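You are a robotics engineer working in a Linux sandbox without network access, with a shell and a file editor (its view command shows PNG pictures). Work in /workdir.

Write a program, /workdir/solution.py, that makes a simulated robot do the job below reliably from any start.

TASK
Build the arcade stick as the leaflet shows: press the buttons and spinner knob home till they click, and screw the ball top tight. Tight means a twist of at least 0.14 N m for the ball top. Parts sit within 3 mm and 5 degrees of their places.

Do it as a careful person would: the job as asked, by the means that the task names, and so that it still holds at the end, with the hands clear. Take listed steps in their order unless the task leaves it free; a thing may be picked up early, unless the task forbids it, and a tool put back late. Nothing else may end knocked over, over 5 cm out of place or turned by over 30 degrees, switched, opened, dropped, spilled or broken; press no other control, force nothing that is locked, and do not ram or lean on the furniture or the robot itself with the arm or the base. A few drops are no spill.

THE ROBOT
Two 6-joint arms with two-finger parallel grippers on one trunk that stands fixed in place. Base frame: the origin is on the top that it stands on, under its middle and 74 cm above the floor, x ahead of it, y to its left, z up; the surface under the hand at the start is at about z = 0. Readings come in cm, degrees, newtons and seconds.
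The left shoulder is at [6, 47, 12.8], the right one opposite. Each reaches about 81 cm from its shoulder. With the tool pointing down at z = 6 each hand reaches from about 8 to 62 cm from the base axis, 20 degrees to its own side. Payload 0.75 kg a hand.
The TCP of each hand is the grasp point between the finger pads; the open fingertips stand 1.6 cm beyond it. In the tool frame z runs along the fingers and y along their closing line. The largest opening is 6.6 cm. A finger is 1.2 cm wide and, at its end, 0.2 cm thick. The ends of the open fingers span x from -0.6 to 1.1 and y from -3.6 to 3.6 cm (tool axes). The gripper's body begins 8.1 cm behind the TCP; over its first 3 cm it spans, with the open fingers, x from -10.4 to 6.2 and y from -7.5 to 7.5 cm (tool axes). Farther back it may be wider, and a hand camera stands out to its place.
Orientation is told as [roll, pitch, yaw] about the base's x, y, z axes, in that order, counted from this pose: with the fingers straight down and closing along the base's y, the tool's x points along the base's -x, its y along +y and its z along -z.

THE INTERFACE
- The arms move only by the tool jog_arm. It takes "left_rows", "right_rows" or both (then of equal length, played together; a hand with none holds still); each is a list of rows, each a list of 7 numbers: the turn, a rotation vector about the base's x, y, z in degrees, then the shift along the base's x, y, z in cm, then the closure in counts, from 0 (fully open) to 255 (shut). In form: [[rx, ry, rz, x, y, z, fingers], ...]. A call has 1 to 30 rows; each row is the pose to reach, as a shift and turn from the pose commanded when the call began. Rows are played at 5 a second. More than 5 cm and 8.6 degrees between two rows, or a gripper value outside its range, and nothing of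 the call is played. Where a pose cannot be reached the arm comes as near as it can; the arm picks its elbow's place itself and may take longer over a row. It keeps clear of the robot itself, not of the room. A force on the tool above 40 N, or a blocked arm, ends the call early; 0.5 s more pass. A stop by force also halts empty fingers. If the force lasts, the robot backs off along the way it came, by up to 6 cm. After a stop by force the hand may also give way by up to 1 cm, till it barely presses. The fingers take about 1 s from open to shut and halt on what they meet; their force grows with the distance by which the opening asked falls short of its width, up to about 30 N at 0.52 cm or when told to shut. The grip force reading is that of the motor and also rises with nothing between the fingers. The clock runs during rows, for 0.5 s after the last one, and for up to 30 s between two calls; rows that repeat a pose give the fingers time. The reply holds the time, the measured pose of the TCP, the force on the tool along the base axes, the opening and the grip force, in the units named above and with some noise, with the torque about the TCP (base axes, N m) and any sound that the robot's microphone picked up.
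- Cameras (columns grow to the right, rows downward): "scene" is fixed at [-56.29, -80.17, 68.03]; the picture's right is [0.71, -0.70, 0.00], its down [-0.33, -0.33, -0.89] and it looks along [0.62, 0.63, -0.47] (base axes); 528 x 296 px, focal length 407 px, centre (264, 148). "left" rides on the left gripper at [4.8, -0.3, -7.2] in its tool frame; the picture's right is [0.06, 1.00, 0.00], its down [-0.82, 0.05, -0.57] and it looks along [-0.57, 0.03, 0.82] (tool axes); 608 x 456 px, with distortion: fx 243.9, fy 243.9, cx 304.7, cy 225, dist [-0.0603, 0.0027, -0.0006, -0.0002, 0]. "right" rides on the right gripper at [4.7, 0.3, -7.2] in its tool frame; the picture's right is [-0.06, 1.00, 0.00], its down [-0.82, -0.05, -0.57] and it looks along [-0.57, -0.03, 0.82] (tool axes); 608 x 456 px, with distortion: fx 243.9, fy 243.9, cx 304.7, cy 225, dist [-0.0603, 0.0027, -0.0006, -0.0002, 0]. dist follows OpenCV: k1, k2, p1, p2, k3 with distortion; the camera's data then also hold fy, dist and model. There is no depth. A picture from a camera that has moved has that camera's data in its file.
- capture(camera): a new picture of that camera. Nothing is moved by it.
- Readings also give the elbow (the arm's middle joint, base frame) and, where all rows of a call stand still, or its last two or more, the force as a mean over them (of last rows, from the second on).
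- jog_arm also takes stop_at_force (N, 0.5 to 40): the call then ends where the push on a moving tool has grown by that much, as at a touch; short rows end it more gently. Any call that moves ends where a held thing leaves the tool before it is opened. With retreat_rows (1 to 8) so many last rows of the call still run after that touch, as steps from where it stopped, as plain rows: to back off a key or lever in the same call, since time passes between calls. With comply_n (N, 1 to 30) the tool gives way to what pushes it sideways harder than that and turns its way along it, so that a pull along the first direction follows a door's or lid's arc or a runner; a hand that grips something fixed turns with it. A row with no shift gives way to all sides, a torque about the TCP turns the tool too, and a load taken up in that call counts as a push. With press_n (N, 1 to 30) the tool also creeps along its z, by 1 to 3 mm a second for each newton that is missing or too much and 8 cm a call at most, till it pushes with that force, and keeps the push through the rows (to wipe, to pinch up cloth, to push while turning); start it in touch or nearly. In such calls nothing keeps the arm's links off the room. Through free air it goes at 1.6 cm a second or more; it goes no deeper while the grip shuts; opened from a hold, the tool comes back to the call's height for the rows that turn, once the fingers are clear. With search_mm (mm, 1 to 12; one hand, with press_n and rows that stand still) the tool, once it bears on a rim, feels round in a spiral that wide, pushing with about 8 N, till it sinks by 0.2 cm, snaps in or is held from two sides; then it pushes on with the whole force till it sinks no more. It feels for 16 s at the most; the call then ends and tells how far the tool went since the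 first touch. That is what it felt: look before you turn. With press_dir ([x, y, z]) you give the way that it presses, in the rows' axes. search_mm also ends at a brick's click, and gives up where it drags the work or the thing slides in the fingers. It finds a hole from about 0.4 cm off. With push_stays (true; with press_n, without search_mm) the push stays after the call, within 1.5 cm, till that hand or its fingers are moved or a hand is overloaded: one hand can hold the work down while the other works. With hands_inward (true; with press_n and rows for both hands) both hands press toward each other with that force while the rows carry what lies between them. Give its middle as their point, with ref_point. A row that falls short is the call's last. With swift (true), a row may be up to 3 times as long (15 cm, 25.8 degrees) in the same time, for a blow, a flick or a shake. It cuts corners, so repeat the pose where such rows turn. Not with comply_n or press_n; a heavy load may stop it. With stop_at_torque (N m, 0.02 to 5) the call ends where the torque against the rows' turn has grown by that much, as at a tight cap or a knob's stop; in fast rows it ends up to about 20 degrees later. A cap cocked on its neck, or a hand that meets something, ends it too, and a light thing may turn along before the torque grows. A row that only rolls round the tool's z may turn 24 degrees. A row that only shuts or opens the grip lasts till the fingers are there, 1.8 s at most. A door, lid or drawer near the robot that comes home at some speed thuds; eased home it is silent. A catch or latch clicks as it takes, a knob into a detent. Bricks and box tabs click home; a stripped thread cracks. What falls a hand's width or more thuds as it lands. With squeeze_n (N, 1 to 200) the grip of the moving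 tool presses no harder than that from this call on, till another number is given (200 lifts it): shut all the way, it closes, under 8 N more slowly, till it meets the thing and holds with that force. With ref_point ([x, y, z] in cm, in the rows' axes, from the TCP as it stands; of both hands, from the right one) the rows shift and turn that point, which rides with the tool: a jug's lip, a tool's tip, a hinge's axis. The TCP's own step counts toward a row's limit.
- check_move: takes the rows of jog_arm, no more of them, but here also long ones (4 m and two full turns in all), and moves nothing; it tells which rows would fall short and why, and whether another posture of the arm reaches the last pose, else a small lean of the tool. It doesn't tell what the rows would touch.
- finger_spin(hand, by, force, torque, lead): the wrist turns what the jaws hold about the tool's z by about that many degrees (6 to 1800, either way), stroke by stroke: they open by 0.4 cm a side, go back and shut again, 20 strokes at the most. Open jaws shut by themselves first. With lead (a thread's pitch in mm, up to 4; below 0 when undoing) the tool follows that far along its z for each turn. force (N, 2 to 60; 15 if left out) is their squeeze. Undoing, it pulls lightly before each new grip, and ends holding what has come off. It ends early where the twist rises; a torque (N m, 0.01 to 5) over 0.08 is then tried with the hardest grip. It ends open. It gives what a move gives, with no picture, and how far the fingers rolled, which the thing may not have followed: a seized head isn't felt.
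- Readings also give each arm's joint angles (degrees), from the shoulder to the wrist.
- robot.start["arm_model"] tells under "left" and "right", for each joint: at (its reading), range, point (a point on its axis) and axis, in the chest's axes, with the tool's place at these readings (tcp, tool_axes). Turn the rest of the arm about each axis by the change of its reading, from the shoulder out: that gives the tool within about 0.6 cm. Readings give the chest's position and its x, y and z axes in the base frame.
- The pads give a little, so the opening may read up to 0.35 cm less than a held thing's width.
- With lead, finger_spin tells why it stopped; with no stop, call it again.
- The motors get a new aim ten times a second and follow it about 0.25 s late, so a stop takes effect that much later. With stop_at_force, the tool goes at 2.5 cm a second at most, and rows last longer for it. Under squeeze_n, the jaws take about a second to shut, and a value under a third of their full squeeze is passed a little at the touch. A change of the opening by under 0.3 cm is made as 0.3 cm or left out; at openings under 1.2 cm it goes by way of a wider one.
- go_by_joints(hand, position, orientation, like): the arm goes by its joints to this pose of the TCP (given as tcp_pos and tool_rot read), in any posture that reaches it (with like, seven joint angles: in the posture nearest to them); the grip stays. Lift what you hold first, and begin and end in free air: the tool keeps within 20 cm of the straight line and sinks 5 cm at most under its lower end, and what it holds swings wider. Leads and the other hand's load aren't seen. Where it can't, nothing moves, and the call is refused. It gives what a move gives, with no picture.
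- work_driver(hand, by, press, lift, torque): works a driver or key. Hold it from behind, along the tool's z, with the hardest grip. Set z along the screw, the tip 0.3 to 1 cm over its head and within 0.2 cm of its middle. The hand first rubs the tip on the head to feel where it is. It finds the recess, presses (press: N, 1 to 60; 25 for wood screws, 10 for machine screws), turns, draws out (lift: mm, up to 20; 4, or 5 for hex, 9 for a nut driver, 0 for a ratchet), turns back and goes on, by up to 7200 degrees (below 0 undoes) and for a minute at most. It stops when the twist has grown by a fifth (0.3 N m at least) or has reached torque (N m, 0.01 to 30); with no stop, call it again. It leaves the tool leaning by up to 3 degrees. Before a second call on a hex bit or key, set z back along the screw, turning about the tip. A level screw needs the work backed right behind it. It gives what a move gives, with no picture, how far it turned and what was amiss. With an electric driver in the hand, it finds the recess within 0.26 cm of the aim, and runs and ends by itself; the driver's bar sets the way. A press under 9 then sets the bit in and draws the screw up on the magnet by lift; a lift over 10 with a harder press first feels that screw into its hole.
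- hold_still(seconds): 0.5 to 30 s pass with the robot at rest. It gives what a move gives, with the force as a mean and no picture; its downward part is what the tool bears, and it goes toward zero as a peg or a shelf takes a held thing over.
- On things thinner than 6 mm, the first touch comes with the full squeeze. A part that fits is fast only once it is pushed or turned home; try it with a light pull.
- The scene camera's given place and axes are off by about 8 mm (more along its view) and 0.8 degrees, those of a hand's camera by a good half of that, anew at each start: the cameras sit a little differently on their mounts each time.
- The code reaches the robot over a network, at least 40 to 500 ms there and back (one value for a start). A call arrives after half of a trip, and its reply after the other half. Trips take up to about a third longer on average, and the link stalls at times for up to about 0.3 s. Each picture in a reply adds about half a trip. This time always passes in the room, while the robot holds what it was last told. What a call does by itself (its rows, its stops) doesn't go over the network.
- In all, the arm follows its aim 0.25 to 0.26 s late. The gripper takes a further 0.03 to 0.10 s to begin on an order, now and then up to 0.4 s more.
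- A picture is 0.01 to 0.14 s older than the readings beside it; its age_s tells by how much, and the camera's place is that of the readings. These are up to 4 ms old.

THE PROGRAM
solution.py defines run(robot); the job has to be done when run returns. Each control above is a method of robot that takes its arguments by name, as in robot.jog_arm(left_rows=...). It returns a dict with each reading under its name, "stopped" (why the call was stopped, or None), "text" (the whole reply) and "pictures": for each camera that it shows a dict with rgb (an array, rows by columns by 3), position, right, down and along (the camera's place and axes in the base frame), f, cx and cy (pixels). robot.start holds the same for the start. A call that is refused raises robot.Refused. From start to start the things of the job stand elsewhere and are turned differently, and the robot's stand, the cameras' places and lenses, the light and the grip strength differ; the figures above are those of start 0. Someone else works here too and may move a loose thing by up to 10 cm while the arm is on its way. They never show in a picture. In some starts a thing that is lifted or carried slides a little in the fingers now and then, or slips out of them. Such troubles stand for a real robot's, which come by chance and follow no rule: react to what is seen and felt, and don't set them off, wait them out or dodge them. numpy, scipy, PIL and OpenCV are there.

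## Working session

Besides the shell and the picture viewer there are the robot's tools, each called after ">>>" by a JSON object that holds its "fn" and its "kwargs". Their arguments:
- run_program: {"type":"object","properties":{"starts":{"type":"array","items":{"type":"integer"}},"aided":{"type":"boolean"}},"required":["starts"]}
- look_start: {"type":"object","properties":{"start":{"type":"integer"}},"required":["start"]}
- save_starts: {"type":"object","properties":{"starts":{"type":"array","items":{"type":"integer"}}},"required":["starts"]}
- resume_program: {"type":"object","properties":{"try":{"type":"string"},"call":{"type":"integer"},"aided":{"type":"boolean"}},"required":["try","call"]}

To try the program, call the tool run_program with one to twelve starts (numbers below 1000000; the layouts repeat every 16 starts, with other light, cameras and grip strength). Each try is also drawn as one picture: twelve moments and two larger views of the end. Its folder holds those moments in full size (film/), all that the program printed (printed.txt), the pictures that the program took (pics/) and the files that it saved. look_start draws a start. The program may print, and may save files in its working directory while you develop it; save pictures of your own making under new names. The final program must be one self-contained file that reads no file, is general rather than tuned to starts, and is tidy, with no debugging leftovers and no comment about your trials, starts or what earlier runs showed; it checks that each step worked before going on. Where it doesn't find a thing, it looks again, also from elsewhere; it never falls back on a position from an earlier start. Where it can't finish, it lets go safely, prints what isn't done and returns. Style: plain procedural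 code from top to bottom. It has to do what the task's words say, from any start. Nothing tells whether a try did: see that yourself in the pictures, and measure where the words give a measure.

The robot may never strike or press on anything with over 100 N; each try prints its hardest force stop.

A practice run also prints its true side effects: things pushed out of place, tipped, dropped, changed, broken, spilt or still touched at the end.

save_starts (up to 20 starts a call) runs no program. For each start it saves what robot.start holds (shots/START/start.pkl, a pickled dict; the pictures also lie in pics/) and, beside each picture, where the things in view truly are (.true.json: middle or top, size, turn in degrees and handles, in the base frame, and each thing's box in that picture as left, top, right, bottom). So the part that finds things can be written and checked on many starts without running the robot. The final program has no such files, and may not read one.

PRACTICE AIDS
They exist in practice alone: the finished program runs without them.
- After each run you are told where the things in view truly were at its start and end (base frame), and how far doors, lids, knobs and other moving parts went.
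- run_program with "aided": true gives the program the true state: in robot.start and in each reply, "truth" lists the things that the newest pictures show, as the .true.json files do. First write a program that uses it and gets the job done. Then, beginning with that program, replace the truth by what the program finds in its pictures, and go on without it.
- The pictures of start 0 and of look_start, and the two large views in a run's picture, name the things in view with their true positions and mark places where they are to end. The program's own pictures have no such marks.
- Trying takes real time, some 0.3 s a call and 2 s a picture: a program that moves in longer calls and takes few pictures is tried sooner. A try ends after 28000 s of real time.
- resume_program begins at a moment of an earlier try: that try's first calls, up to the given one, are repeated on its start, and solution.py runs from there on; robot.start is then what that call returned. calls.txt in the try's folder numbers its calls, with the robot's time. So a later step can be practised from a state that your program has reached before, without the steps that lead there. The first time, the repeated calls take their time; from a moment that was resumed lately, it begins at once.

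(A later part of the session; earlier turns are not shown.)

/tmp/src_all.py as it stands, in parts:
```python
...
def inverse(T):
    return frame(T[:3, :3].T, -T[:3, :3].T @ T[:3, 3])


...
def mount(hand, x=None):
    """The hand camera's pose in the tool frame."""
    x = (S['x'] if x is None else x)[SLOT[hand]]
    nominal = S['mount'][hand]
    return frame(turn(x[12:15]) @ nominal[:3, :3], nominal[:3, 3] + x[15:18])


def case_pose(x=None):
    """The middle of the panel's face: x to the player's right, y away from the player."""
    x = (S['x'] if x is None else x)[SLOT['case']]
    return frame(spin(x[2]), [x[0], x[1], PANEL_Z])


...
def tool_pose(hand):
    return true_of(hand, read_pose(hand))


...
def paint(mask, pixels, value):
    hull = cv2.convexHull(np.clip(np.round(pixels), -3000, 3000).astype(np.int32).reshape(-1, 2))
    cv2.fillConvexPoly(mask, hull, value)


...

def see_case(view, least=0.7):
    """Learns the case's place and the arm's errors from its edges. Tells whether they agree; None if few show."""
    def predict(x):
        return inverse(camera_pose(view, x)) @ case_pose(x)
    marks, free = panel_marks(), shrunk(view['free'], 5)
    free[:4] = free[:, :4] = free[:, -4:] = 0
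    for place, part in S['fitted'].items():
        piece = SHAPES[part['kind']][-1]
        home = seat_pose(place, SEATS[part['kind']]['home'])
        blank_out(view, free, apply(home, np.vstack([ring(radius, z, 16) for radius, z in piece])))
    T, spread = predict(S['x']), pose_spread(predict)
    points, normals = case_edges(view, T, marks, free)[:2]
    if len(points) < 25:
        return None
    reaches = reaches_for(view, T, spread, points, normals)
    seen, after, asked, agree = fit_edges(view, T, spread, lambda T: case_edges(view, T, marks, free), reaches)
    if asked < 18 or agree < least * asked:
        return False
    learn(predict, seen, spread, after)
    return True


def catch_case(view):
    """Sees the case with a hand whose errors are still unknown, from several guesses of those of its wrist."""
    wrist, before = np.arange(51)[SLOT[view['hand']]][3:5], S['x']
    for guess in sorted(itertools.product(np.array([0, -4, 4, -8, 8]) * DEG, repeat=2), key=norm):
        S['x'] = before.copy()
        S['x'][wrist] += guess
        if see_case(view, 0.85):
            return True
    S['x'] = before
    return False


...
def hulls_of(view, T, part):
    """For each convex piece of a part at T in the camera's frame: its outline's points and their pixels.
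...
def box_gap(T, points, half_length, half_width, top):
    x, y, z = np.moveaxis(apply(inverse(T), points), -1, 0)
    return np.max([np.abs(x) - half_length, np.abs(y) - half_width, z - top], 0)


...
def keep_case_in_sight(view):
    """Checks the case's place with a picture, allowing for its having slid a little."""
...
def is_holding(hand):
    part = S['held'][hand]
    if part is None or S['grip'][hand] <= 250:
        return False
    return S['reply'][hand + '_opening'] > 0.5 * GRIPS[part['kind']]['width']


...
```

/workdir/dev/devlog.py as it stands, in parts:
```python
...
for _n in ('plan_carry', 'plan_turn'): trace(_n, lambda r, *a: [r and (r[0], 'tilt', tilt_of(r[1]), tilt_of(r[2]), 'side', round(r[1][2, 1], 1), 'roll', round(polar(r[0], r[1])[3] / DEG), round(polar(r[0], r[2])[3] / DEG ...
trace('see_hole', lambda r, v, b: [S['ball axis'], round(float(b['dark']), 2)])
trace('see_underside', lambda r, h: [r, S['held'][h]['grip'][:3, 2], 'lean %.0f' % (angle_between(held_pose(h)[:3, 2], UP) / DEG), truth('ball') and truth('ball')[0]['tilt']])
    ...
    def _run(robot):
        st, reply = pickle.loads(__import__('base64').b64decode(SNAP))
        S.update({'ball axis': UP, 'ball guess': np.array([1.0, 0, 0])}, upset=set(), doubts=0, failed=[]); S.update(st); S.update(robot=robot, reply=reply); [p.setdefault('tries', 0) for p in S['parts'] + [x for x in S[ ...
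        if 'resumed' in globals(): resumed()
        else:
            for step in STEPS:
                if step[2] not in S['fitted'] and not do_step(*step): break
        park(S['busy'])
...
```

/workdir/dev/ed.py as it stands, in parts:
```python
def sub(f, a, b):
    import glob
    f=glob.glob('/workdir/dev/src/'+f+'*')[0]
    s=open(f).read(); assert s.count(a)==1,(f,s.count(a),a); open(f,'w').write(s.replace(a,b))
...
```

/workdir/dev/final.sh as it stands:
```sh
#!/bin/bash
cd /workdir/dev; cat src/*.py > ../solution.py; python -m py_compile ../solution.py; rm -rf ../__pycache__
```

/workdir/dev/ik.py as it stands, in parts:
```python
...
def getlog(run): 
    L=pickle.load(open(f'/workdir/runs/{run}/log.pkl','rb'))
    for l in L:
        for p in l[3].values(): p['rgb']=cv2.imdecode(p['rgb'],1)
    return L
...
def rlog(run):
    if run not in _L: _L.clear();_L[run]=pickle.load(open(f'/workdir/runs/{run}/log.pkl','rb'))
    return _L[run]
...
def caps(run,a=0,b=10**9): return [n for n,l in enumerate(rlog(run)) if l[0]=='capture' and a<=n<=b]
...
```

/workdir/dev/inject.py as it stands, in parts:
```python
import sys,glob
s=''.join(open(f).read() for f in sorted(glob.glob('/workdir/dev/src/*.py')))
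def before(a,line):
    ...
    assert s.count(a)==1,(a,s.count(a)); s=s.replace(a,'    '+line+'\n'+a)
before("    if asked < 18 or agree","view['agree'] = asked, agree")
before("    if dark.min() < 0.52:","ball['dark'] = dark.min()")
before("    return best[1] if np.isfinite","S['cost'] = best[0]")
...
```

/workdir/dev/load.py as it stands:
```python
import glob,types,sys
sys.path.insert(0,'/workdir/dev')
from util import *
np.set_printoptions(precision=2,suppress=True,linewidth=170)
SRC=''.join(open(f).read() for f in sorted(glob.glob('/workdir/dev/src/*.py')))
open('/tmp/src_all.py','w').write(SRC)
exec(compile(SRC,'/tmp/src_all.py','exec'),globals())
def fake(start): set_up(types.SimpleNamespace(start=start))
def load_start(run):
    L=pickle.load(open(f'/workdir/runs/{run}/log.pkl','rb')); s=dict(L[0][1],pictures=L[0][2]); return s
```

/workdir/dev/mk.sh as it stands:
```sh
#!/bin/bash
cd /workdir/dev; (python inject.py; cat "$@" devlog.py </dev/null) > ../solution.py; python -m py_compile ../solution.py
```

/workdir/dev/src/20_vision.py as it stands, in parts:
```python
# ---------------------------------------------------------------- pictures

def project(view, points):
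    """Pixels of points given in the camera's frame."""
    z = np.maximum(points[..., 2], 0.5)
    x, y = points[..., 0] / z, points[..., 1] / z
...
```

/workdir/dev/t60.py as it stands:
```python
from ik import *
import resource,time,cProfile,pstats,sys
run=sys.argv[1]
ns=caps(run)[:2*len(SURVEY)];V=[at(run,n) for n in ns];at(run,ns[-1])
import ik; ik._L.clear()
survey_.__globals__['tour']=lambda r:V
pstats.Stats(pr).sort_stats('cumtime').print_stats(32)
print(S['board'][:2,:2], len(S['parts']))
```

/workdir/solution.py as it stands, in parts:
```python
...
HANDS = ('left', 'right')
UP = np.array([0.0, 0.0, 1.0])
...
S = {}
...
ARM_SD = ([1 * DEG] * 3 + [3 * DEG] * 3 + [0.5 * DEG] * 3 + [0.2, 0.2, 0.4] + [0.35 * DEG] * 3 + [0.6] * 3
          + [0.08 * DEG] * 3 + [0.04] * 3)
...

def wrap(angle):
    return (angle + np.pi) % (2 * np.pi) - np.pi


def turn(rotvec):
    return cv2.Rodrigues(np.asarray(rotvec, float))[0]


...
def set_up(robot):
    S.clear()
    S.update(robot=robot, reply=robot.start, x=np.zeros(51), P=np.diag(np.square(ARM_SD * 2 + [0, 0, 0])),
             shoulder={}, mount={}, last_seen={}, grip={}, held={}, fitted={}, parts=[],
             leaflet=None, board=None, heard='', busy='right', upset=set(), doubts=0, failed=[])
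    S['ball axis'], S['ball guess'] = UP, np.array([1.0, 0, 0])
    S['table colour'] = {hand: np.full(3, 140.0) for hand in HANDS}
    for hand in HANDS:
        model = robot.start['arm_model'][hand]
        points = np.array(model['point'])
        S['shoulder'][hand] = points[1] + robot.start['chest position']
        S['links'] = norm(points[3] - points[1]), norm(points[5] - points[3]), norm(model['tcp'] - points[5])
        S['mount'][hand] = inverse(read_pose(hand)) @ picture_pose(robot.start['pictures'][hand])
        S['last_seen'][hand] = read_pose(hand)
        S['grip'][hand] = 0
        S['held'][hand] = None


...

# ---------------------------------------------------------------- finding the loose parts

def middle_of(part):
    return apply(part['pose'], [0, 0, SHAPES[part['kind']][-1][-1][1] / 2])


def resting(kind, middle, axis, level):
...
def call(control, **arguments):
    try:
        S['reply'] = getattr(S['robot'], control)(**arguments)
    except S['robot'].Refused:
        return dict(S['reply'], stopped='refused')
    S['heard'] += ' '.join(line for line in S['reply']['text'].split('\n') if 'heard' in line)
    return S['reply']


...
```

```bash
cd /workdir/dev; python - <<'E'
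from ed import *
sub('10','''def wrap(angle):
    return (angle + np.pi) % (2 * np.pi) - np.pi


''','')
sub('10','''def turn(rotvec):
    return cv2.Rodrigues(np.asarray(rotvec, float))[0]''','''def turn(vector):
    return cv2.Rodrigues(np.asarray(vector, float))[0]''')
import re,glob
f='/workdir/dev/src/20_vision.py';s=open(f).read();s=re.sub(r'\brise\b','jump',s);open(f,'w').write(s)
sub('30',"' '.join(line for line in S['reply']['text'].split('\\n') if 'heard' in line)","' '.join(re.findall('.*heard.*', S['reply']['text']))")
for f in glob.glob('/workdir/dev/src/*.py'):
    s=open(f).read().replace("'last_seen'","'last seen'");open(f,'w').write(s)
sub('10','''    S.update(robot=robot, reply=robot.start, x=np.zeros(51), P=np.diag(np.square(ARM_SD * 2 + [0, 0, 0])),
             shoulder={}, mount={}, last_seen={}, grip={}, held={}, fitted={}, parts=[],
             leaflet=None, board=None, heard='', busy='right', upset=set(), doubts=0, failed=[])
    S['ball axis'], S['ball guess'] = UP, np.array([1.0, 0, 0])
    S['table colour'] = {hand: np.full(3, 140.0) for hand in HANDS}
''','''    S.update(robot=robot, reply=robot.start, heard='', busy='right', shoulder={}, mount={}, last_seen={}, grip={})
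    S.update(x=np.zeros(51), P=np.diag(np.square(ARM_SD * 2 + [0, 0, 0])))
    S.update(leaflet=None, board=None, table_colour={hand: np.full(3, 140.0) for hand in HANDS})
    S.update(parts=[], held={}, fitted={}, ball_axis=UP, ball_guess=np.array([1.0, 0, 0]))
    # Setbacks: kinds of parts that may have fallen, tool poses that failed, and pictures at odds with the case's place.
    S.update(upset=set(), failed=[], doubts=0)
''')
for f in glob.glob('/workdir/dev/src/*.py')+['/workdir/dev/devlog.py','/workdir/dev/ik.py']:
    s=open(f).read()
    for a in ('last seen','ball axis','ball guess','table colour'): s=s.replace("'%s'"%a,"'%s'"%a.replace(' ','_'))
    open(f,'w').write(s)
sub('26','''# ---------------------------------------------------------------- finding the loose parts

''','''# ---------------------------------------------------------------- finding the loose parts

# A part is a dict: its kind, colour and pose, the level that it lies on, how well it matched its picture (match),
# that picture's time and scale, how surely it is there (votes), and how often it was tried.

''')
sub('20','''# ---------------------------------------------------------------- pictures

''','''# ---------------------------------------------------------------- pictures

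# A view is a picture's dict with its hand, the tool's pose as read, and a mask of what is free to be looked at.

''')
E
cat >> ik.py <<'E'
_at=at
def at(run,n):
    L=rlog(run);m=n
    while L[m][0]!='capture': m-=1
    st=pickle.loads(L[m][4])
    if 'table colour' in st: L[m]=L[m][:4]+(pickle.dumps({k.replace(' ','_'):v for k,v in st.items()}),)
    return _at(run,n)
E
./mk.sh && ./final.sh; grep -n "wrap(" src/*.py; awk 'length>120' ../solution.py; OMP_NUM_THREADS=1 python t60.py 029_start81 | grep -v '^$' | sed -n '1,2p;$p' | cut -c1-100; sed -n '/^def call/,/^def play/p' ../solution.py; cp -r src src_030; ls /workdir
```

```text
rss before 215.364 129849 53885 11948 1 0 69672 0
cpu 27.576272707 rss 255.152 148282 55469 13488 1 0 71762 0
 [ 1.    0.03]] 16
def call(control, **arguments):
    try:
        S['reply'] = getattr(S['robot'], control)(**arguments)
    except S['robot'].Refused:
        return dict(S['reply'], stopped='refused')
    S['heard'] += ' '.join(re.findall('.*heard.*', S['reply']['text']))
    return S['reply']


def play(hand, reads, **options):
dev
pics
runs
shots
solution.py
start0
```

>>> {"fn": "run_program", "kwargs": {"starts": [103,105,108,109,110,111,112,113,114,115,118,122], "aided": false}}

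```text
start 103: the program ran to its end; ended at 1754 s after 857 calls; force stops 3, the hardest at 52 N; side effects: none; picture: runs/030_start103/film.png
truly, at the start (base frame, cm): arcade stick case middle [27.5, 9.7, 4.6], turned -90.0 degrees; shaft sleeve middle [34.3, 51.0, 1.3], turned 131.0 degrees; dust washer middle [40.4, 38.7, 2.1], turned -114.0 degrees; large arcade button middle [9.9, 13.5, 1.2], turned 107.0 degrees; large arcade button middle [12.4, -25.9, 1.2], turned -170.0 degrees; large arcade button middle [13.7, -15.5, 1.2], turned 101.0 degrees; large arcade button middle [33.3, -17.3, 1.2], turned -38.0 degrees; large arcade button middle [42.8, 22.8, 1.2], turned 73.0 degrees; large arcade button middle [19.0, -22.7, 1.2], turned 20.0 degrees; large arcade button middle [34.1, -27.8, 1.2], turned -130.0 degrees; large arcade button middle [16.3, -33.0, 1.2], turned 54.0 degrees; small arcade button middle [23.8, 43.2, 1.2], turned -71.0 degrees; small arcade button middle [27.5, 36.4, 1.2], turned 128.0 degrees; small arcade button middle [30.5, 47.4, 1.2], turned 178.0 degrees; small arcade button middle [43.4, 12.9, 1.2], turned 7.0 degrees; spinner knob middle [19.6, 30.1, 0.9], turned -128.0 degrees
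truly, at the end (base frame, cm): arcade stick case middle [22.9, 5.1, 4.6], turned -91.0 degrees; shaft sleeve middle [21.9, 14.9, 6.9], turned 95.0 degrees; dust washer middle [21.9, 14.9, 5.7], turned -132.0 degrees; large arcade button middle [23.1, 5.9, 5.2], turned -147.0 degrees; large arcade button middle [19.2, 5.9, 5.2], turned 153.0 degrees; large arcade button middle [24.5, 2.2, 5.2], turned 100.0 degrees; large arcade button middle [20.6, 2.3, 5.2], turned 61.0 degrees; large arcade button middle [24.4, -1.5, 5.2], turned 32.0 degrees; large arcade button middle [20.5, -1.4, 5.2], turned 12.0 degrees; large arcade button middle [23.7, -5.2, 5.2], turned -111.0 degrees; large arcade button middle [19.8, -5.1, 5.2], turned 164.0 degrees; small arcade button middle [29.7, -5.3, 5.2], turned -167.0 degrees; small arcade button middle [29.9, 2.1, 5.2], turned 90.0 degrees; small arcade button middle [29.8, -1.6, 5.2], turned 106.0 degrees; small arcade button middle [29.9, 5.7, 5.2], turned -12.0 degrees; spinner knob middle [29.7, 15.3, 6.8], turned -85.0 degrees

start 105: the program ran to its end; ended at 1396 s after 681 calls; force stops 0; side effects: none; picture: runs/030_start105/film.png
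truly, at the start (base frame, cm): arcade stick case middle [28.1, 3.1, 4.6], turned -165.0 degrees; shaft sleeve middle [35.7, 44.7, 1.3], turned -100.0 degrees; dust washer middle [43.1, 30.3, 2.1], turned -107.0 degrees; large arcade button middle [52.2, -37.7, 1.2], turned 106.0 degrees; large arcade button middle [25.9, -15.0, 1.2], turned 53.0 degrees; large arcade button middle [13.0, -26.2, 1.2], turned -33.0 degrees; large arcade button middle [33.0, -23.1, 1.2], turned -11.0 degrees; large arcade button middle [51.6, -19.5, 1.2], turned 100.0 degrees; large arcade button middle [47.7, -26.6, 1.2], turned -8.0 degrees; large arcade button middle [17.0, -36.9, 1.2], turned 58.0 degrees; large arcade button middle [27.3, -27.8, 1.2], turned -61.0 degrees; small arcade button middle [24.2, 36.6, 1.2], turned 132.0 degrees; small arcade button middle [21.1, 20.5, 1.2], turned 20.0 degrees; small arcade button middle [21.7, 28.8, 1.2], turned 149.0 degrees; small arcade button middle [33.6, 20.5, 1.2], turned -81.0 degrees; spinner knob middle [17.3, 38.9, 0.9], turned -143.0 degrees
truly, at the end (base frame, cm): arcade stick case middle [28.1, 3.2, 4.6], turned -165.0 degrees; dust washer middle [37.3, 6.8, 5.7], turned -108.0 degrees; large arcade button middle [17.5, 3.4, 5.2], turned 75.0 degrees; large arcade button middle [27.9, 6.9, 5.2], turned 71.0 degrees; large arcade button middle [25.8, 0.9, 5.2], turned -51.0 degrees; large arcade button middle [24.8, 4.7, 5.2], turned 19.0 degrees; large arcade button middle [22.2, 0.0, 5.2], turned 139.0 degrees; large arcade button middle [21.2, 3.7, 5.2], turned 27.0 degrees; large arcade button middle [18.5, -0.4, 5.2], turned 178.0 degrees; large arcade button middle [28.9, 3.2, 5.2], turned -40.0 degrees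; small arcade button middle [20.0, -6.2, 5.2], turned 25.0 degrees; small arcade button middle [27.2, -4.3, 5.2], turned 50.0 degrees; small arcade button middle [23.6, -5.3, 5.2], turned 168.0 degrees; small arcade button middle [30.7, -3.4, 5.2], turned -99.0 degrees; spinner knob middle [39.8, -0.6, 6.8], turned -116.0 degrees; ball top middle [37.3, 6.8, 9.9], turned 147.0 degrees

start 108: the program ran to its end; ended at 1523 s after 719 calls; force stops 0; side effects: none; picture: runs/030_start108/film.png
truly, at the start (base frame, cm): arcade stick case middle [33.6, 11.7, 4.6], turned -92.0 degrees; shaft sleeve middle [31.3, 45.8, 1.3], turned -123.0 degrees; dust washer middle [48.5, 42.3, 2.1], turned -94.0 degrees; large arcade button middle [31.8, -31.8, 1.2], turned -87.0 degrees; large arcade button middle [35.8, -13.0, 1.2], turned -100.0 degrees; large arcade button middle [10.9, 3.5, 1.2], turned -25.0 degrees; large arcade button middle [27.2, -22.9, 1.2], turned 19.0 degrees; large arcade button middle [43.2, -18.4, 1.2], turned -109.0 degrees; large arcade button middle [25.0, -35.5, 1.2], turned -44.0 degrees; large arcade button middle [10.0, -16.4, 1.2], turned 64.0 degrees; large arcade button middle [46.9, -27.3, 1.2], turned -108.0 degrees; small arcade button middle [40.6, 52.3, 1.2], turned 117.0 degrees; small arcade button middle [21.3, 52.1, 1.2], turned -159.0 degrees; small arcade button middle [26.1, 57.4, 1.2], turned 161.0 degrees; small arcade button middle [12.2, 24.4, 1.2], turned -89.0 degrees; spinner knob middle [35.8, 40.2, 0.9], turned 152.0 degrees
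truly, at the end (base frame, cm): arcade stick case middle [33.6, 11.7, 4.6], turned -92.0 degrees; dust washer middle [32.7, 21.5, 5.7], turned -112.0 degrees; large arcade button middle [30.3, 1.6, 5.2], turned -80.0 degrees; large arcade button middle [29.9, 12.7, 5.2], turned -18.0 degrees; large arcade button middle [35.1, 8.9, 5.2], turned 44.0 degrees; large arcade button middle [34.9, 5.2, 5.2], turned 57.0 degrees; large arcade button middle [31.2, 9.0, 5.2], turned -28.0 degrees; large arcade button middle [31.0, 5.3, 5.2], turned -37.0 degrees; large arcade button middle [34.2, 1.5, 5.2], turned 40.0 degrees; large arcade button middle [33.8, 12.5, 5.2], turned -29.0 degrees; small arcade button middle [40.2, 1.3, 5.2], turned 34.0 degrees; small arcade button middle [40.3, 5.0, 5.2], turned -108.0 degrees; small arcade button middle [40.5, 8.7, 5.2], turned 60.0 degrees; small arcade button middle [40.6, 12.3, 5.2], turned -60.0 degrees; spinner knob middle [40.5, 21.9, 6.8], turned 156.0 degrees; ball top middle [32.7, 21.6, 9.9], turned 152.0 degrees

start 109: the program ran to its end; ended at 2822 s after 899 calls; force stops 0; side effects: none; picture: runs/030_start109/film.png
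truly, at the start (base frame, cm): arcade stick case middle [26.1, -6.0, 4.6], turned -4.0 degrees; shaft sleeve middle [21.9, 26.0, 1.3], turned -50.0 degrees; dust washer middle [41.9, 32.1, 2.1], turned -106.0 degrees; large arcade button middle [41.4, -46.8, 1.2], turned 9.0 degrees; large arcade button middle [23.1, -31.7, 1.2], turned -156.0 degrees; large arcade button middle [50.8, -39.3, 1.2], turned -156.0 degrees; large arcade button middle [28.7, -21.8, 1.2], turned 94.0 degrees; large arcade button middle [39.9, -22.6, 1.2], turned 90.0 degrees; large arcade button middle [32.0, -46.6, 1.2], turned 91.0 degrees; large arcade button middle [49.9, -20.8, 1.2], turned 129.0 degrees; large arcade button middle [30.3, -28.8, 1.2], turned -52.0 degrees; small arcade button middle [23.4, 38.7, 1.2], turned -88.0 degrees; small arcade button middle [34.8, 13.0, 1.2], turned 176.0 degrees; small arcade button middle [41.7, 17.2, 1.2], turned -56.0 degrees; small arcade button middle [48.3, 5.2, 1.2], turned 168.0 degrees; spinner knob middle [37.1, 46.0, 0.9], turned -101.0 degrees
truly, at the end (base frame, cm): arcade stick case middle [25.6, -5.3, 4.6], turned -7.0 degrees; shaft sleeve middle [15.7, -5.3, 6.9], turned -67.0 degrees; dust washer middle [15.7, -5.3, 5.7], turned -168.0 degrees; large arcade button middle [35.4, -9.4, 5.2], turned 141.0 degrees; large arcade button middle [35.8, -5.5, 5.2], turned 174.0 degrees; large arcade button middle [31.8, -8.4, 5.2], turned -143.0 degrees; large arcade button middle [28.1, -7.9, 5.2], turned 77.0 degrees; large arcade button middle [32.2, -4.5, 5.2], turned 72.0 degrees; large arcade button middle [28.6, -4.1, 5.2], turned 98.0 degrees; large arcade button middle [24.3, -8.9, 5.2], turned 145.0 degrees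; large arcade button middle [24.8, -5.0, 5.2], turned -45.0 degrees; small arcade button middle [36.5, 0.4, 5.2], turned -91.0 degrees; small arcade button middle [29.2, 1.3, 5.2], turned -140.0 degrees; small arcade button middle [32.9, 0.9, 5.2], turned -25.0 degrees; small arcade button middle [25.6, 1.7, 5.2], turned -173.0 degrees; spinner knob middle [16.0, 2.5, 6.8], turned 76.0 degrees

start 110: the program ran to its end; ended at 1481 s after 758 calls; force stops 0; side effects: none; picture: runs/030_start110/film.png
truly, at the start (base frame, cm): arcade stick case middle [34.5, 17.2, 4.6], turned -89.0 degrees; shaft sleeve middle [37.8, 59.9, 1.3], turned 151.0 degrees; dust washer middle [37.2, 46.0, 2.1], turned -91.0 degrees; large arcade button middle [38.5, -6.9, 1.2], turned -84.0 degrees; large arcade button middle [41.9, -14.1, 1.2], turned -176.0 degrees; large arcade button middle [12.4, 12.0, 1.2], turned 150.0 degrees; large arcade button middle [33.0, -14.6, 1.2], turned 78.0 degrees; large arcade button middle [16.6, -24.8, 1.2], turned -124.0 degrees; large arcade button middle [47.9, -3.1, 1.2], turned -117.0 degrees; large arcade button middle [14.4, -6.5, 1.2], turned 111.0 degrees; large arcade button middle [8.4, 6.3, 1.2], turned 3.0 degrees; small arcade button middle [17.8, 55.0, 1.2], turned 127.0 degrees; small arcade button middle [44.6, 58.2, 1.2], turned 164.0 degrees; small arcade button middle [46.4, 40.0, 1.2], turned -175.0 degrees; small arcade button middle [53.0, 47.9, 1.2], turned 108.0 degrees; spinner knob middle [19.5, 42.9, 0.9], turned -12.0 degrees
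truly, at the end (base frame, cm): arcade stick case middle [34.4, 17.3, 4.6], turned -89.0 degrees; dust washer middle [33.0, 27.0, 5.7], turned -122.0 degrees; large arcade button middle [34.6, 18.1, 5.2], turned -26.0 degrees; large arcade button middle [35.6, 7.1, 5.2], turned -135.0 degrees; large arcade button middle [32.2, 10.8, 5.2], turned -178.0 degrees; large arcade button middle [32.2, 14.5, 5.2], turned 151.0 degrees; large arcade button middle [36.1, 10.8, 5.2], turned -94.0 degrees; large arcade button middle [36.1, 14.5, 5.2], turned -66.0 degrees; large arcade button middle [30.7, 18.0, 5.2], turned 158.0 degrees; large arcade button middle [31.7, 7.0, 5.2], turned 145.0 degrees; small arcade button middle [41.5, 11.0, 5.2], turned 81.0 degrees; small arcade button middle [41.5, 14.7, 5.2], turned 167.0 degrees; small arcade button middle [41.4, 18.3, 5.2], turned 64.0 degrees; spinner knob middle [40.8, 27.9, 6.8], turned -2.0 degrees; ball top middle [33.0, 27.1, 9.9], turned -37.0 degrees; peg board middle [36.9, 46.0, 1.2], turned -91.0 degrees

start 111: the program ran to its end; ended at 2134 s after 1028 calls; force stops 0; side effects: none; picture: runs/030_start111/film.png
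truly, at the start (base frame, cm): arcade stick case middle [34.8, 7.0, 4.6], turned -90.0 degrees; shaft sleeve middle [27.5, 38.9, 1.3], turned 119.0 degrees; dust washer middle [41.6, 38.9, 2.1], turned -92.0 degrees; large arcade button middle [60.6, -22.6, 1.2], turned 42.0 degrees; large arcade button middle [29.8, -17.9, 1.2], turned 72.0 degrees; large arcade button middle [41.0, -39.1, 1.2], turned 102.0 degrees; large arcade button middle [13.5, -35.3, 1.2], turned 166.0 degrees; large arcade button middle [48.1, -6.7, 1.2], turned 179.0 degrees; large arcade button middle [16.7, 12.8, 1.2], turned 178.0 degrees; large arcade button middle [22.9, -25.1, 1.2], turned -68.0 degrees; large arcade button middle [36.7, -20.3, 1.2], turned -39.0 degrees; small arcade button middle [25.7, 33.9, 1.2], turned 84.0 degrees; small arcade button middle [57.2, 36.8, 1.2], turned -41.0 degrees; small arcade button middle [26.8, 28.7, 1.2], turned -120.0 degrees; small arcade button middle [20.2, 27.0, 1.2], turned 147.0 degrees; spinner knob middle [12.5, 27.0, 0.9], turned 110.0 degrees
truly, at the end (base frame, cm): arcade stick case middle [34.8, 7.0, 4.6], turned -90.0 degrees; dust washer middle [33.6, 16.7, 5.7], turned -88.0 degrees; large arcade button middle [35.0, 7.8, 5.2], turned 131.0 degrees; large arcade button middle [31.1, 7.8, 5.2], turned 153.0 degrees; large arcade button middle [32.5, 0.5, 5.2], turned 143.0 degrees; large arcade button middle [36.4, 0.5, 5.2], turned -145.0 degrees; large arcade button middle [32.5, 4.2, 5.2], turned -52.0 degrees; large arcade button middle [36.4, 4.2, 5.2], turned -163.0 degrees; large arcade button middle [35.8, -3.2, 5.2], turned -69.0 degrees; large arcade button middle [31.9, -3.2, 5.2], turned -79.0 degrees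; small arcade button middle [41.8, -3.2, 5.2], turned -2.0 degrees; small arcade button middle [41.8, 0.5, 5.2], turned -72.0 degrees; small arcade button middle [41.8, 4.2, 5.2], turned -32.0 degrees; small arcade button middle [41.8, 7.8, 5.2], turned 144.0 degrees; spinner knob middle [41.4, 17.4, 6.8], turned -177.0 degrees; ball top middle [33.6, 16.8, 9.9], turned -154.0 degrees

start 112: the program ran to its end; ended at 1461 s after 696 calls; force stops 0; side effects: none; picture: runs/030_start112/film.png
truly, at the start (base frame, cm): arcade stick case middle [29.8, 2.0, 4.6], turned -90.0 degrees; shaft sleeve middle [27.0, 23.0, 1.3], turned 143.0 degrees; dust washer middle [36.9, 33.2, 2.1], turned -113.0 degrees; large arcade button middle [35.9, -19.2, 1.2], turned -164.0 degrees; large arcade button middle [12.8, -3.4, 1.2], turned 25.0 degrees; large arcade button middle [52.4, -26.3, 1.2], turned 15.0 degrees; large arcade button middle [26.0, -18.9, 1.2], turned 171.0 degrees; large arcade button middle [4.1, -30.6, 1.2], turned -27.0 degrees; large arcade button middle [43.6, 7.7, 1.2], turned 101.0 degrees; large arcade button middle [23.1, -32.0, 1.2], turned 27.0 degrees; large arcade button middle [38.1, -33.2, 1.2], turned 86.0 degrees; small arcade button middle [10.9, 29.5, 1.2], turned -159.0 degrees; small arcade button middle [26.7, 35.3, 1.2], turned -54.0 degrees; small arcade button middle [47.1, 31.3, 1.2], turned -7.0 degrees; small arcade button middle [12.0, 11.3, 1.2], turned -17.0 degrees; spinner knob middle [51.1, 43.3, 0.9], turned 29.0 degrees
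truly, at the end (base frame, cm): arcade stick case middle [29.8, 2.0, 4.6], turned -90.0 degrees; dust washer middle [28.5, 11.8, 5.7], turned -123.0 degrees; large arcade button middle [30.0, 2.8, 5.2], turned -174.0 degrees; large arcade button middle [26.1, 2.8, 5.2], turned -47.0 degrees; large arcade button middle [27.5, -4.5, 5.2], turned 146.0 degrees; large arcade button middle [27.5, -0.8, 5.2], turned -107.0 degrees; large arcade button middle [31.4, -4.5, 5.2], turned -57.0 degrees; large arcade button middle [31.4, -0.8, 5.2], turned 41.0 degrees; large arcade button middle [30.8, -8.2, 5.2], turned 39.0 degrees; large arcade button middle [26.9, -8.2, 5.2], turned 99.0 degrees; small arcade button middle [36.8, -8.1, 5.2], turned -178.0 degrees; small arcade button middle [36.8, -4.4, 5.2], turned -154.0 degrees; small arcade button middle [36.8, -0.7, 5.2], turned -59.0 degrees; small arcade button middle [36.8, 2.9, 5.2], turned 10.0 degrees; spinner knob middle [36.3, 12.5, 6.8], turned 14.0 degrees; ball top middle [28.5, 11.8, 9.9], turned 98.0 degrees

start 113: the program ran to its end; ended at 1474 s after 698 calls; force stops 0; side effects: none; picture: runs/030_start113/film.png
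truly, at the start (base frame, cm): arcade stick case middle [34.8, -8.0, 4.6], turned -90.0 degrees; shaft sleeve middle [22.5, 37.8, 1.3], turned -54.0 degrees; dust washer middle [44.3, 22.3, 2.1], turned -92.0 degrees; large arcade button middle [37.6, -31.6, 1.2], turned 102.0 degrees; large arcade button middle [31.6, -30.5, 1.2], turned 148.0 degrees; large arcade button middle [29.9, -37.5, 1.2], turned -128.0 degrees; large arcade button middle [26.9, -44.1, 1.2], turned -157.0 degrees; large arcade button middle [12.9, -23.3, 1.2], turned -71.0 degrees; large arcade button middle [44.4, -40.1, 1.2], turned 169.0 degrees; large arcade button middle [58.7, -35.5, 1.2], turned 127.0 degrees; large arcade button middle [33.9, -44.7, 1.2], turned -174.0 degrees; small arcade button middle [18.1, -5.4, 1.2], turned -173.0 degrees; small arcade button middle [48.5, 3.5, 1.2], turned -158.0 degrees; small arcade button middle [28.8, 28.7, 1.2], turned 127.0 degrees; small arcade button middle [15.3, 2.6, 1.2], turned -80.0 degrees; spinner knob middle [13.4, 29.5, 0.9], turned 21.0 degrees
truly, at the end (base frame, cm): arcade stick case middle [34.8, -8.0, 4.6], turned -90.0 degrees; dust washer middle [33.7, 1.8, 5.7], turned -91.0 degrees; large arcade button middle [35.0, -7.2, 5.2], turned 123.0 degrees; large arcade button middle [31.1, -7.2, 5.2], turned -110.0 degrees; large arcade button middle [36.4, -10.8, 5.2], turned -67.0 degrees; large arcade button middle [36.4, -14.5, 5.2], turned -97.0 degrees; large arcade button middle [32.5, -10.8, 5.2], turned 7.0 degrees; large arcade button middle [32.5, -14.5, 5.2], turned -151.0 degrees; large arcade button middle [35.8, -18.2, 5.2], turned -82.0 degrees; large arcade button middle [31.9, -18.2, 5.2], turned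 -131.0 degrees; small arcade button middle [41.8, -7.2, 5.2], turned 172.0 degrees; small arcade button middle [41.8, -10.8, 5.2], turned 140.0 degrees; small arcade button middle [41.8, -14.5, 5.2], turned 70.0 degrees; small arcade button middle [41.8, -18.2, 5.2], turned 140.0 degrees; spinner knob middle [41.4, 2.4, 6.8], turned 49.0 degrees; ball top middle [33.6, 1.8, 9.9], turned 16.0 degrees

start 114: the program ran to its end; ended at 1708 s after 785 calls; force stops 0; side effects: none; picture: runs/030_start114/film.png
truly, at the start (base frame, cm): arcade stick case middle [32.4, -4.7, 4.6], turned -92.0 degrees; shaft sleeve middle [29.0, 29.5, 1.3], turned 131.0 degrees; dust washer middle [37.8, 27.0, 2.1], turned -90.0 degrees; large arcade button middle [29.0, -27.9, 1.2], turned -169.0 degrees; large arcade button middle [43.6, -31.8, 1.2], turned 168.0 degrees; large arcade button middle [16.7, -15.2, 1.2], turned -69.0 degrees; large arcade button middle [15.4, -1.3, 1.2], turned -21.0 degrees; large arcade button middle [6.4, -23.2, 1.2], turned 112.0 degrees; large arcade button middle [10.0, -30.6, 1.2], turned -168.0 degrees; large arcade button middle [17.6, -37.5, 1.2], turned -95.0 degrees; large arcade button middle [23.6, -46.1, 1.2], turned -35.0 degrees; small arcade button middle [23.2, 21.6, 1.2], turned -122.0 degrees; small arcade button middle [8.7, 3.4, 1.2], turned -98.0 degrees; small arcade button middle [48.4, 37.8, 1.2], turned 111.0 degrees; small arcade button middle [14.7, 36.1, 1.2], turned 69.0 degrees; ball top middle [6.6, 31.0, 1.6], turned 1.0 degrees
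truly, at the end (base frame, cm): arcade stick case middle [32.4, -4.7, 4.6], turned -92.0 degrees; dust washer middle [31.5, 5.2, 5.7], turned -88.0 degrees; large arcade button middle [32.6, -3.9, 5.2], turned -153.0 degrees; large arcade button middle [28.7, -3.7, 5.2], turned -62.0 degrees; large arcade button middle [33.9, -7.6, 5.2], turned 2.0 degrees; large arcade button middle [30.0, -7.4, 5.2], turned 38.0 degrees; large arcade button middle [33.7, -11.3, 5.2], turned 82.0 degrees; large arcade button middle [29.8, -11.1, 5.2], turned 166.0 degrees; large arcade button middle [33.0, -14.9, 5.2], turned -86.0 degrees; large arcade button middle [29.1, -14.8, 5.2], turned 7.0 degrees; small arcade button middle [39.4, -4.2, 5.2], turned -171.0 degrees; small arcade button middle [39.3, -7.8, 5.2], turned -85.0 degrees; small arcade button middle [39.1, -11.5, 5.2], turned 26.0 degrees; small arcade button middle [38.9, -15.2, 5.2], turned 9.0 degrees; spinner knob middle [39.4, 5.4, 6.8], turned -41.0 degrees; ball top middle [31.6, 5.1, 9.9], turned 53.0 degrees

start 115: the program ran to its end; ended at 1343 s after 639 calls; force stops 0; side effects: none; picture: runs/030_start115/film.png
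truly, at the start (base frame, cm): arcade stick case middle [19.8, 7.0, 4.6], turned -90.0 degrees; shaft sleeve middle [-0.2, 28.3, 1.3], turned -97.0 degrees; dust washer middle [28.9, 35.5, 2.1], turned -96.0 degrees; large arcade button middle [7.8, -29.5, 1.2], turned 14.0 degrees; large arcade button middle [34.7, -24.7, 1.2], turned -149.0 degrees; large arcade button middle [29.6, -32.7, 1.2], turned -56.0 degrees; large arcade button middle [13.5, -21.7, 1.2], turned 144.0 degrees; large arcade button middle [22.2, -32.7, 1.2], turned -138.0 degrees; large arcade button middle [17.3, -15.2, 1.2], turned -24.0 degrees; large arcade button middle [32.7, -14.6, 1.2], turned 58.0 degrees; large arcade button middle [5.0, -8.5, 1.2], turned -5.0 degrees; small arcade button middle [-5.7, 25.7, 1.2], turned 120.0 degrees; small arcade button middle [21.1, 34.8, 1.2], turned 11.0 degrees; small arcade button middle [42.8, 38.4, 1.2], turned 43.0 degrees; small arcade button middle [21.9, 47.7, 1.2], turned -9.0 degrees; spinner knob middle [5.3, 21.1, 0.9], turned 179.0 degrees
truly, at the end (base frame, cm): arcade stick case middle [19.8, 7.0, 4.6], turned -90.0 degrees; shaft sleeve middle [18.6, 16.8, 6.9], turned -21.0 degrees; dust washer middle [18.6, 16.9, 5.7], turned -96.0 degrees; large arcade button middle [16.9, -3.2, 5.2], turned -25.0 degrees; large arcade button middle [20.8, -3.2, 5.2], turned -141.0 degrees; large arcade button middle [17.5, 0.5, 5.2], turned -31.0 degrees; large arcade button middle [17.5, 4.2, 5.2], turned -133.0 degrees; large arcade button middle [21.4, 0.5, 5.2], turned -108.0 degrees; large arcade button middle [21.4, 4.2, 5.2], turned -19.0 degrees; large arcade button middle [16.1, 7.8, 5.2], turned 61.0 degrees; large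 arcade button middle [20.0, 7.8, 5.2], turned 76.0 degrees; small arcade button middle [26.8, 7.8, 5.2], turned 178.0 degrees; small arcade button middle [26.8, 4.2, 5.2], turned -17.0 degrees; small arcade button middle [26.8, 0.5, 5.2], turned -8.0 degrees; small arcade button middle [26.8, -3.2, 5.2], turned -80.0 degrees; spinner knob middle [26.4, 17.4, 6.8], turned -29.0 degrees

start 118: the program ran to its end; ended at 1531 s after 680 calls; force stops 0; side effects: none; picture: runs/030_start118/film.png
truly, at the start (base frame, cm): arcade stick case middle [27.6, -4.0, 4.6], turned -88.0 degrees; shaft sleeve middle [25.8, 15.5, 1.3], turned -120.0 degrees; dust washer middle [36.9, 30.8, 2.1], turned -100.0 degrees; large arcade button middle [28.4, -37.7, 1.2], turned -125.0 degrees; large arcade button middle [38.8, -24.2, 1.2], turned 7.0 degrees; large arcade button middle [4.6, -27.6, 1.2], turned -72.0 degrees; large arcade button middle [28.9, -44.3, 1.2], turned -28.0 degrees; large arcade button middle [11.2, -23.5, 1.2], turned 30.0 degrees; large arcade button middle [31.4, -27.5, 1.2], turned 89.0 degrees; large arcade button middle [19.6, -25.7, 1.2], turned 58.0 degrees; large arcade button middle [14.4, -34.3, 1.2], turned 67.0 degrees; small arcade button middle [1.3, 32.1, 1.2], turned 61.0 degrees; small arcade button middle [29.4, 21.8, 1.2], turned 3.0 degrees; small arcade button middle [28.1, 30.3, 1.2], turned 136.0 degrees; spinner knob middle [10.5, 23.7, 0.9], turned -109.0 degrees; ball top middle [6.6, 14.8, 1.6], turned 180.0 degrees
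truly, at the end (base frame, cm): arcade stick case middle [27.7, -4.0, 4.6], turned -88.0 degrees; dust washer middle [26.0, 5.7, 5.7], turned -101.0 degrees; large arcade button middle [25.2, -14.3, 5.2], turned -106.0 degrees; large arcade button middle [29.1, -14.1, 5.2], turned -22.0 degrees; large arcade button middle [25.6, -10.6, 5.2], turned -120.0 degrees; large arcade button middle [29.5, -10.4, 5.2], turned 36.0 degrees; large arcade button middle [25.5, -6.9, 5.2], turned 98.0 degrees; large arcade button middle [29.4, -6.7, 5.2], turned 147.0 degrees; large arcade button middle [23.9, -3.3, 5.2], turned 158.0 degrees; large arcade button middle [27.8, -3.2, 5.2], turned 138.0 degrees; small arcade button middle [35.1, -13.9, 5.2], turned 58.0 degrees; small arcade button middle [34.9, -10.2, 5.2], turned -121.0 degrees; small arcade button middle [34.8, -6.5, 5.2], turned -29.0 degrees; small arcade button middle [34.6, -2.9, 5.2], turned 116.0 degrees; spinner knob middle [33.8, 6.7, 6.8], turned -40.0 degrees; ball top middle [26.0, 5.8, 9.9], turned -154.0 degrees

start 122: the program ran to its end; ended at 1675 s after 845 calls; force stops 0; side effects: none; picture: runs/030_start122/film.png
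truly, at the start (base frame, cm): arcade stick case middle [23.7, 1.2, 4.6], turned 108.0 degrees; shaft sleeve middle [43.2, 26.0, 1.3], turned -133.0 degrees; dust washer middle [42.6, 41.7, 2.1], turned -97.0 degrees; large arcade button middle [21.8, -38.7, 1.2], turned -68.0 degrees; large arcade button middle [27.9, -24.2, 1.2], turned 1.0 degrees; large arcade button middle [54.7, -30.9, 1.2], turned 38.0 degrees; large arcade button middle [46.2, -20.8, 1.2], turned 68.0 degrees; large arcade button middle [45.0, 11.3, 1.2], turned 168.0 degrees; large arcade button middle [43.3, -5.8, 1.2], turned 159.0 degrees; large arcade button middle [35.6, -23.9, 1.2], turned -158.0 degrees; large arcade button middle [17.2, -22.9, 1.2], turned -71.0 degrees; small arcade button middle [31.8, 28.9, 1.2], turned 70.0 degrees; small arcade button middle [18.0, 30.1, 1.2], turned 69.0 degrees; small arcade button middle [57.8, 33.3, 1.2], turned -3.0 degrees; small arcade button middle [46.0, 21.1, 1.2], turned 156.0 degrees; spinner knob middle [26.7, 51.0, 0.9], turned 132.0 degrees
truly, at the end (base frame, cm): arcade stick case middle [23.5, 1.0, 4.6], turned 107.0 degrees; shaft sleeve middle [27.5, -8.0, 6.9], turned -176.0 degrees; dust washer middle [27.5, -8.1, 5.7], turned -157.0 degrees; large arcade button middle [23.4, 11.6, 5.2], turned -40.0 degrees; large arcade button middle [27.3, 1.3, 5.2], turned -12.0 degrees; large arcade button middle [23.9, 7.9, 5.2], turned 74.0 degrees; large arcade button middle [20.1, 6.8, 5.2], turned 134.0 degrees; large arcade button middle [24.9, 4.4, 5.2], turned -162.0 degrees; large arcade button middle [21.2, 3.3, 5.2], turned -142.0 degrees; large arcade button middle [19.6, 10.5, 5.2], turned -117.0 degrees; large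 arcade button middle [23.6, 0.2, 5.2], turned -76.0 degrees; small arcade button middle [17.0, -1.7, 5.2], turned 56.0 degrees; small arcade button middle [16.0, 1.7, 5.2], turned 36.0 degrees; small arcade button middle [15.0, 5.3, 5.2], turned -92.0 degrees; small arcade button middle [13.9, 8.8, 5.2], turned 86.0 degrees; spinner knob middle [20.2, -10.8, 6.8], turned 39.0 degrees
```

View /workdir/runs/030_start103/film.png

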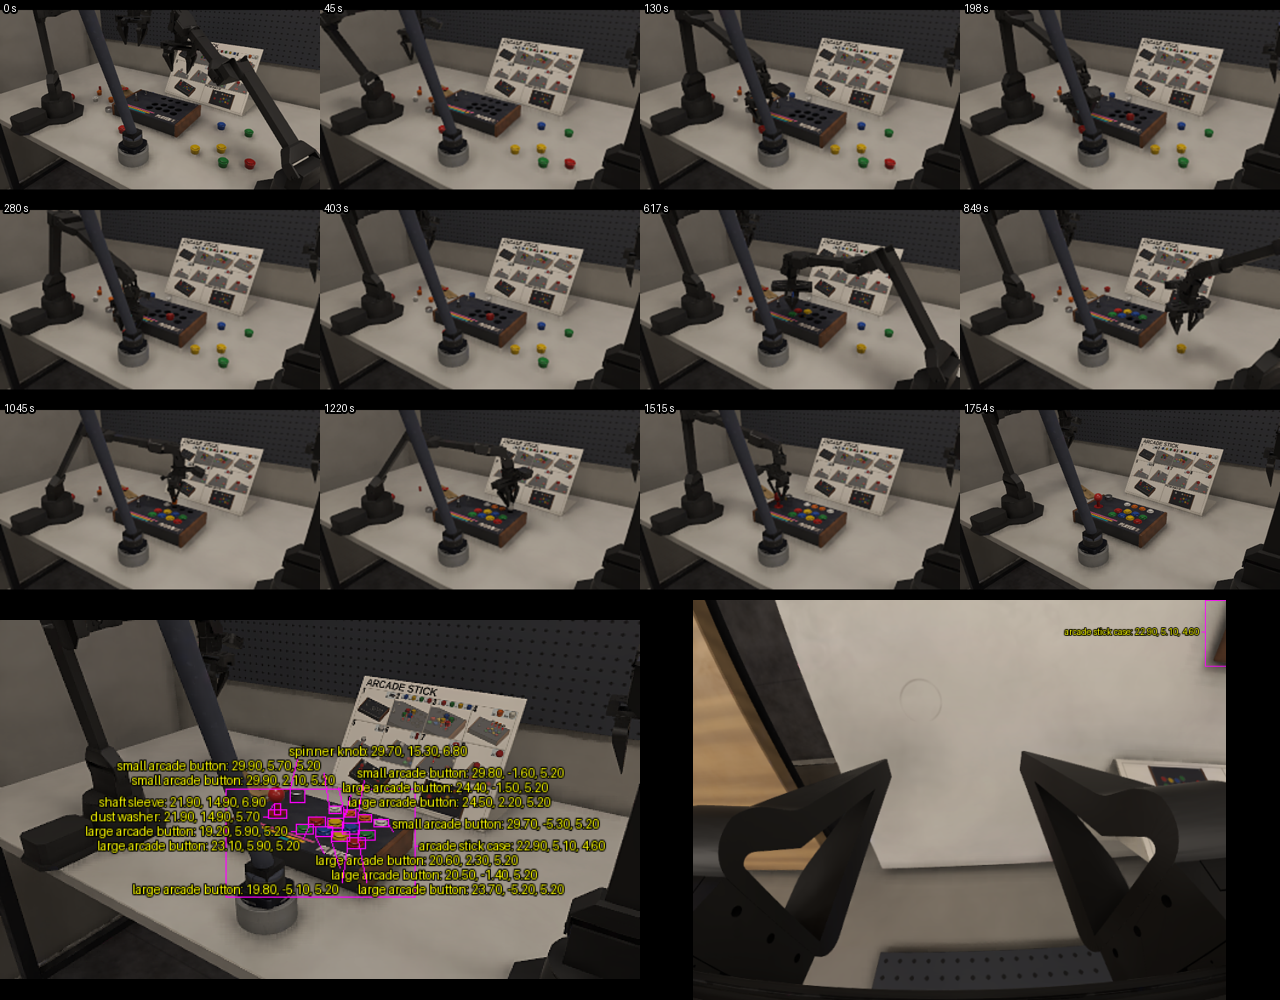

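```bash
cd /workdir/dev; ls ../runs/030_start103/pics | grep png | sed -n '20,40p' | tr '\n' ' '; python - <<'E'
import cv2,glob,numpy as np,os
fs=sorted(glob.glob('/workdir/runs/030_start103/pics/*.png'))[22:34]
ims=[]
for f in fs:
    im=cv2.resize((255*(cv2.imread(f)/255)**.7).astype(np.uint8),None,fx=.55,fy=.55,interpolation=cv2.INTER_AREA);cv2.putText(im,os.path.basename(f),(4,16),0,.5,(0,255,255),1);ims.append(im)
cv2.imwrite('/workdir/pics/a.png',np.vstack([np.hstack(ims[i:i+4]) for i in range(0,12,4)]))
E
```

```text
049_right.png 051_right.png 054_right.png 056_right.png 060_left.png 069_right.png 080_right.png 093_left.png 095_left.png 102_left.png 112_left.png 123_left.png 128_left.png 132_left.png 136_left.png 141_left.png 152_left.png 154_left.png 157_left.png 159_left.png 161_left.png 
```

View /workdir/pics/a.png

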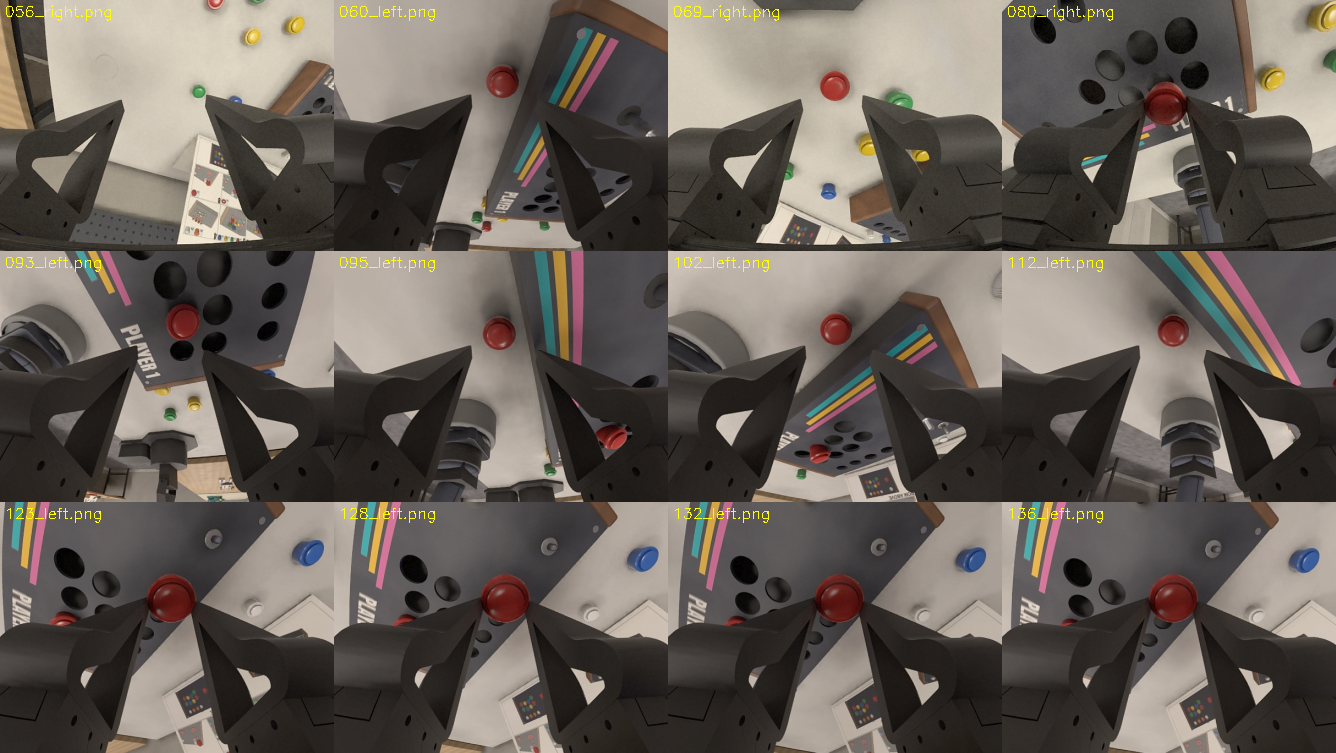

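```bash
cd /workdir/dev; export OMP_NUM_THREADS=1; cat > t61.py <<'E'
from ik import *
import sys,collections,os
exec(open('/tmp/src_all.py').read().replace("    if asked < 18 or agree","    view['agree'] = asked, agree\n    if asked < 18 or agree").split("def see_case")[1].split("def catch_case")[0].join(["def see_case",""]),see_case.__globals__)
see_case=keep_case_in_sight.__globals__['see_case']
C=collections.Counter()
for run in sys.argv[1:]:
    if not os.path.exists(f'/workdir/runs/{run}/log.pkl'): continue
    for n in caps(run,45):
        v=at(run,n);h=v['hand'];T=tool_pose(h)
        over=box_gap(case_pose(),T[:3,3],16,10,99)
        if over<0 or T[2,3]>12: continue
        if S['held'][h] and is_holding(h):
            for _,px in hulls_of(v,inverse(mount(h))@S['held'][h]['grip'],S['held'][h]): paint(v['free'],px,0)
        x,P=S['x'].copy(),S['P'].copy();a=see_case(v,.6);ag=v.get('agree');S['x'],S['P']=x,P
        r=keep_case_in_sight(v)
        C[(over<13,a,r)]+=1
        if not r: print(run,n,'over %.1f'%over,ag,v.get('agree'))
print(C)
E
(python t61.py 029_start8{0,1,2,3,4} > /tmp/a1 2>&1 &  python t61.py 029_start8{5,6,8} 029_start9{0,1} > /tmp/a2 2>&1; wait); cat /tmp/a1 /tmp/a2 | cut -c1-220
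```

```text
029_start82 334 over 12.1 (70, 40) (71, 44)
Counter({(np.True_, True, True): 44, (np.False_, None, True): 42, (np.True_, None, True): 25, (np.False_, True, True): 5, (np.True_, False, False): 1})
Counter({(np.True_, True, True): 45, (np.False_, None, True): 38, (np.True_, None, True): 26, (np.False_, True, True): 4})
```

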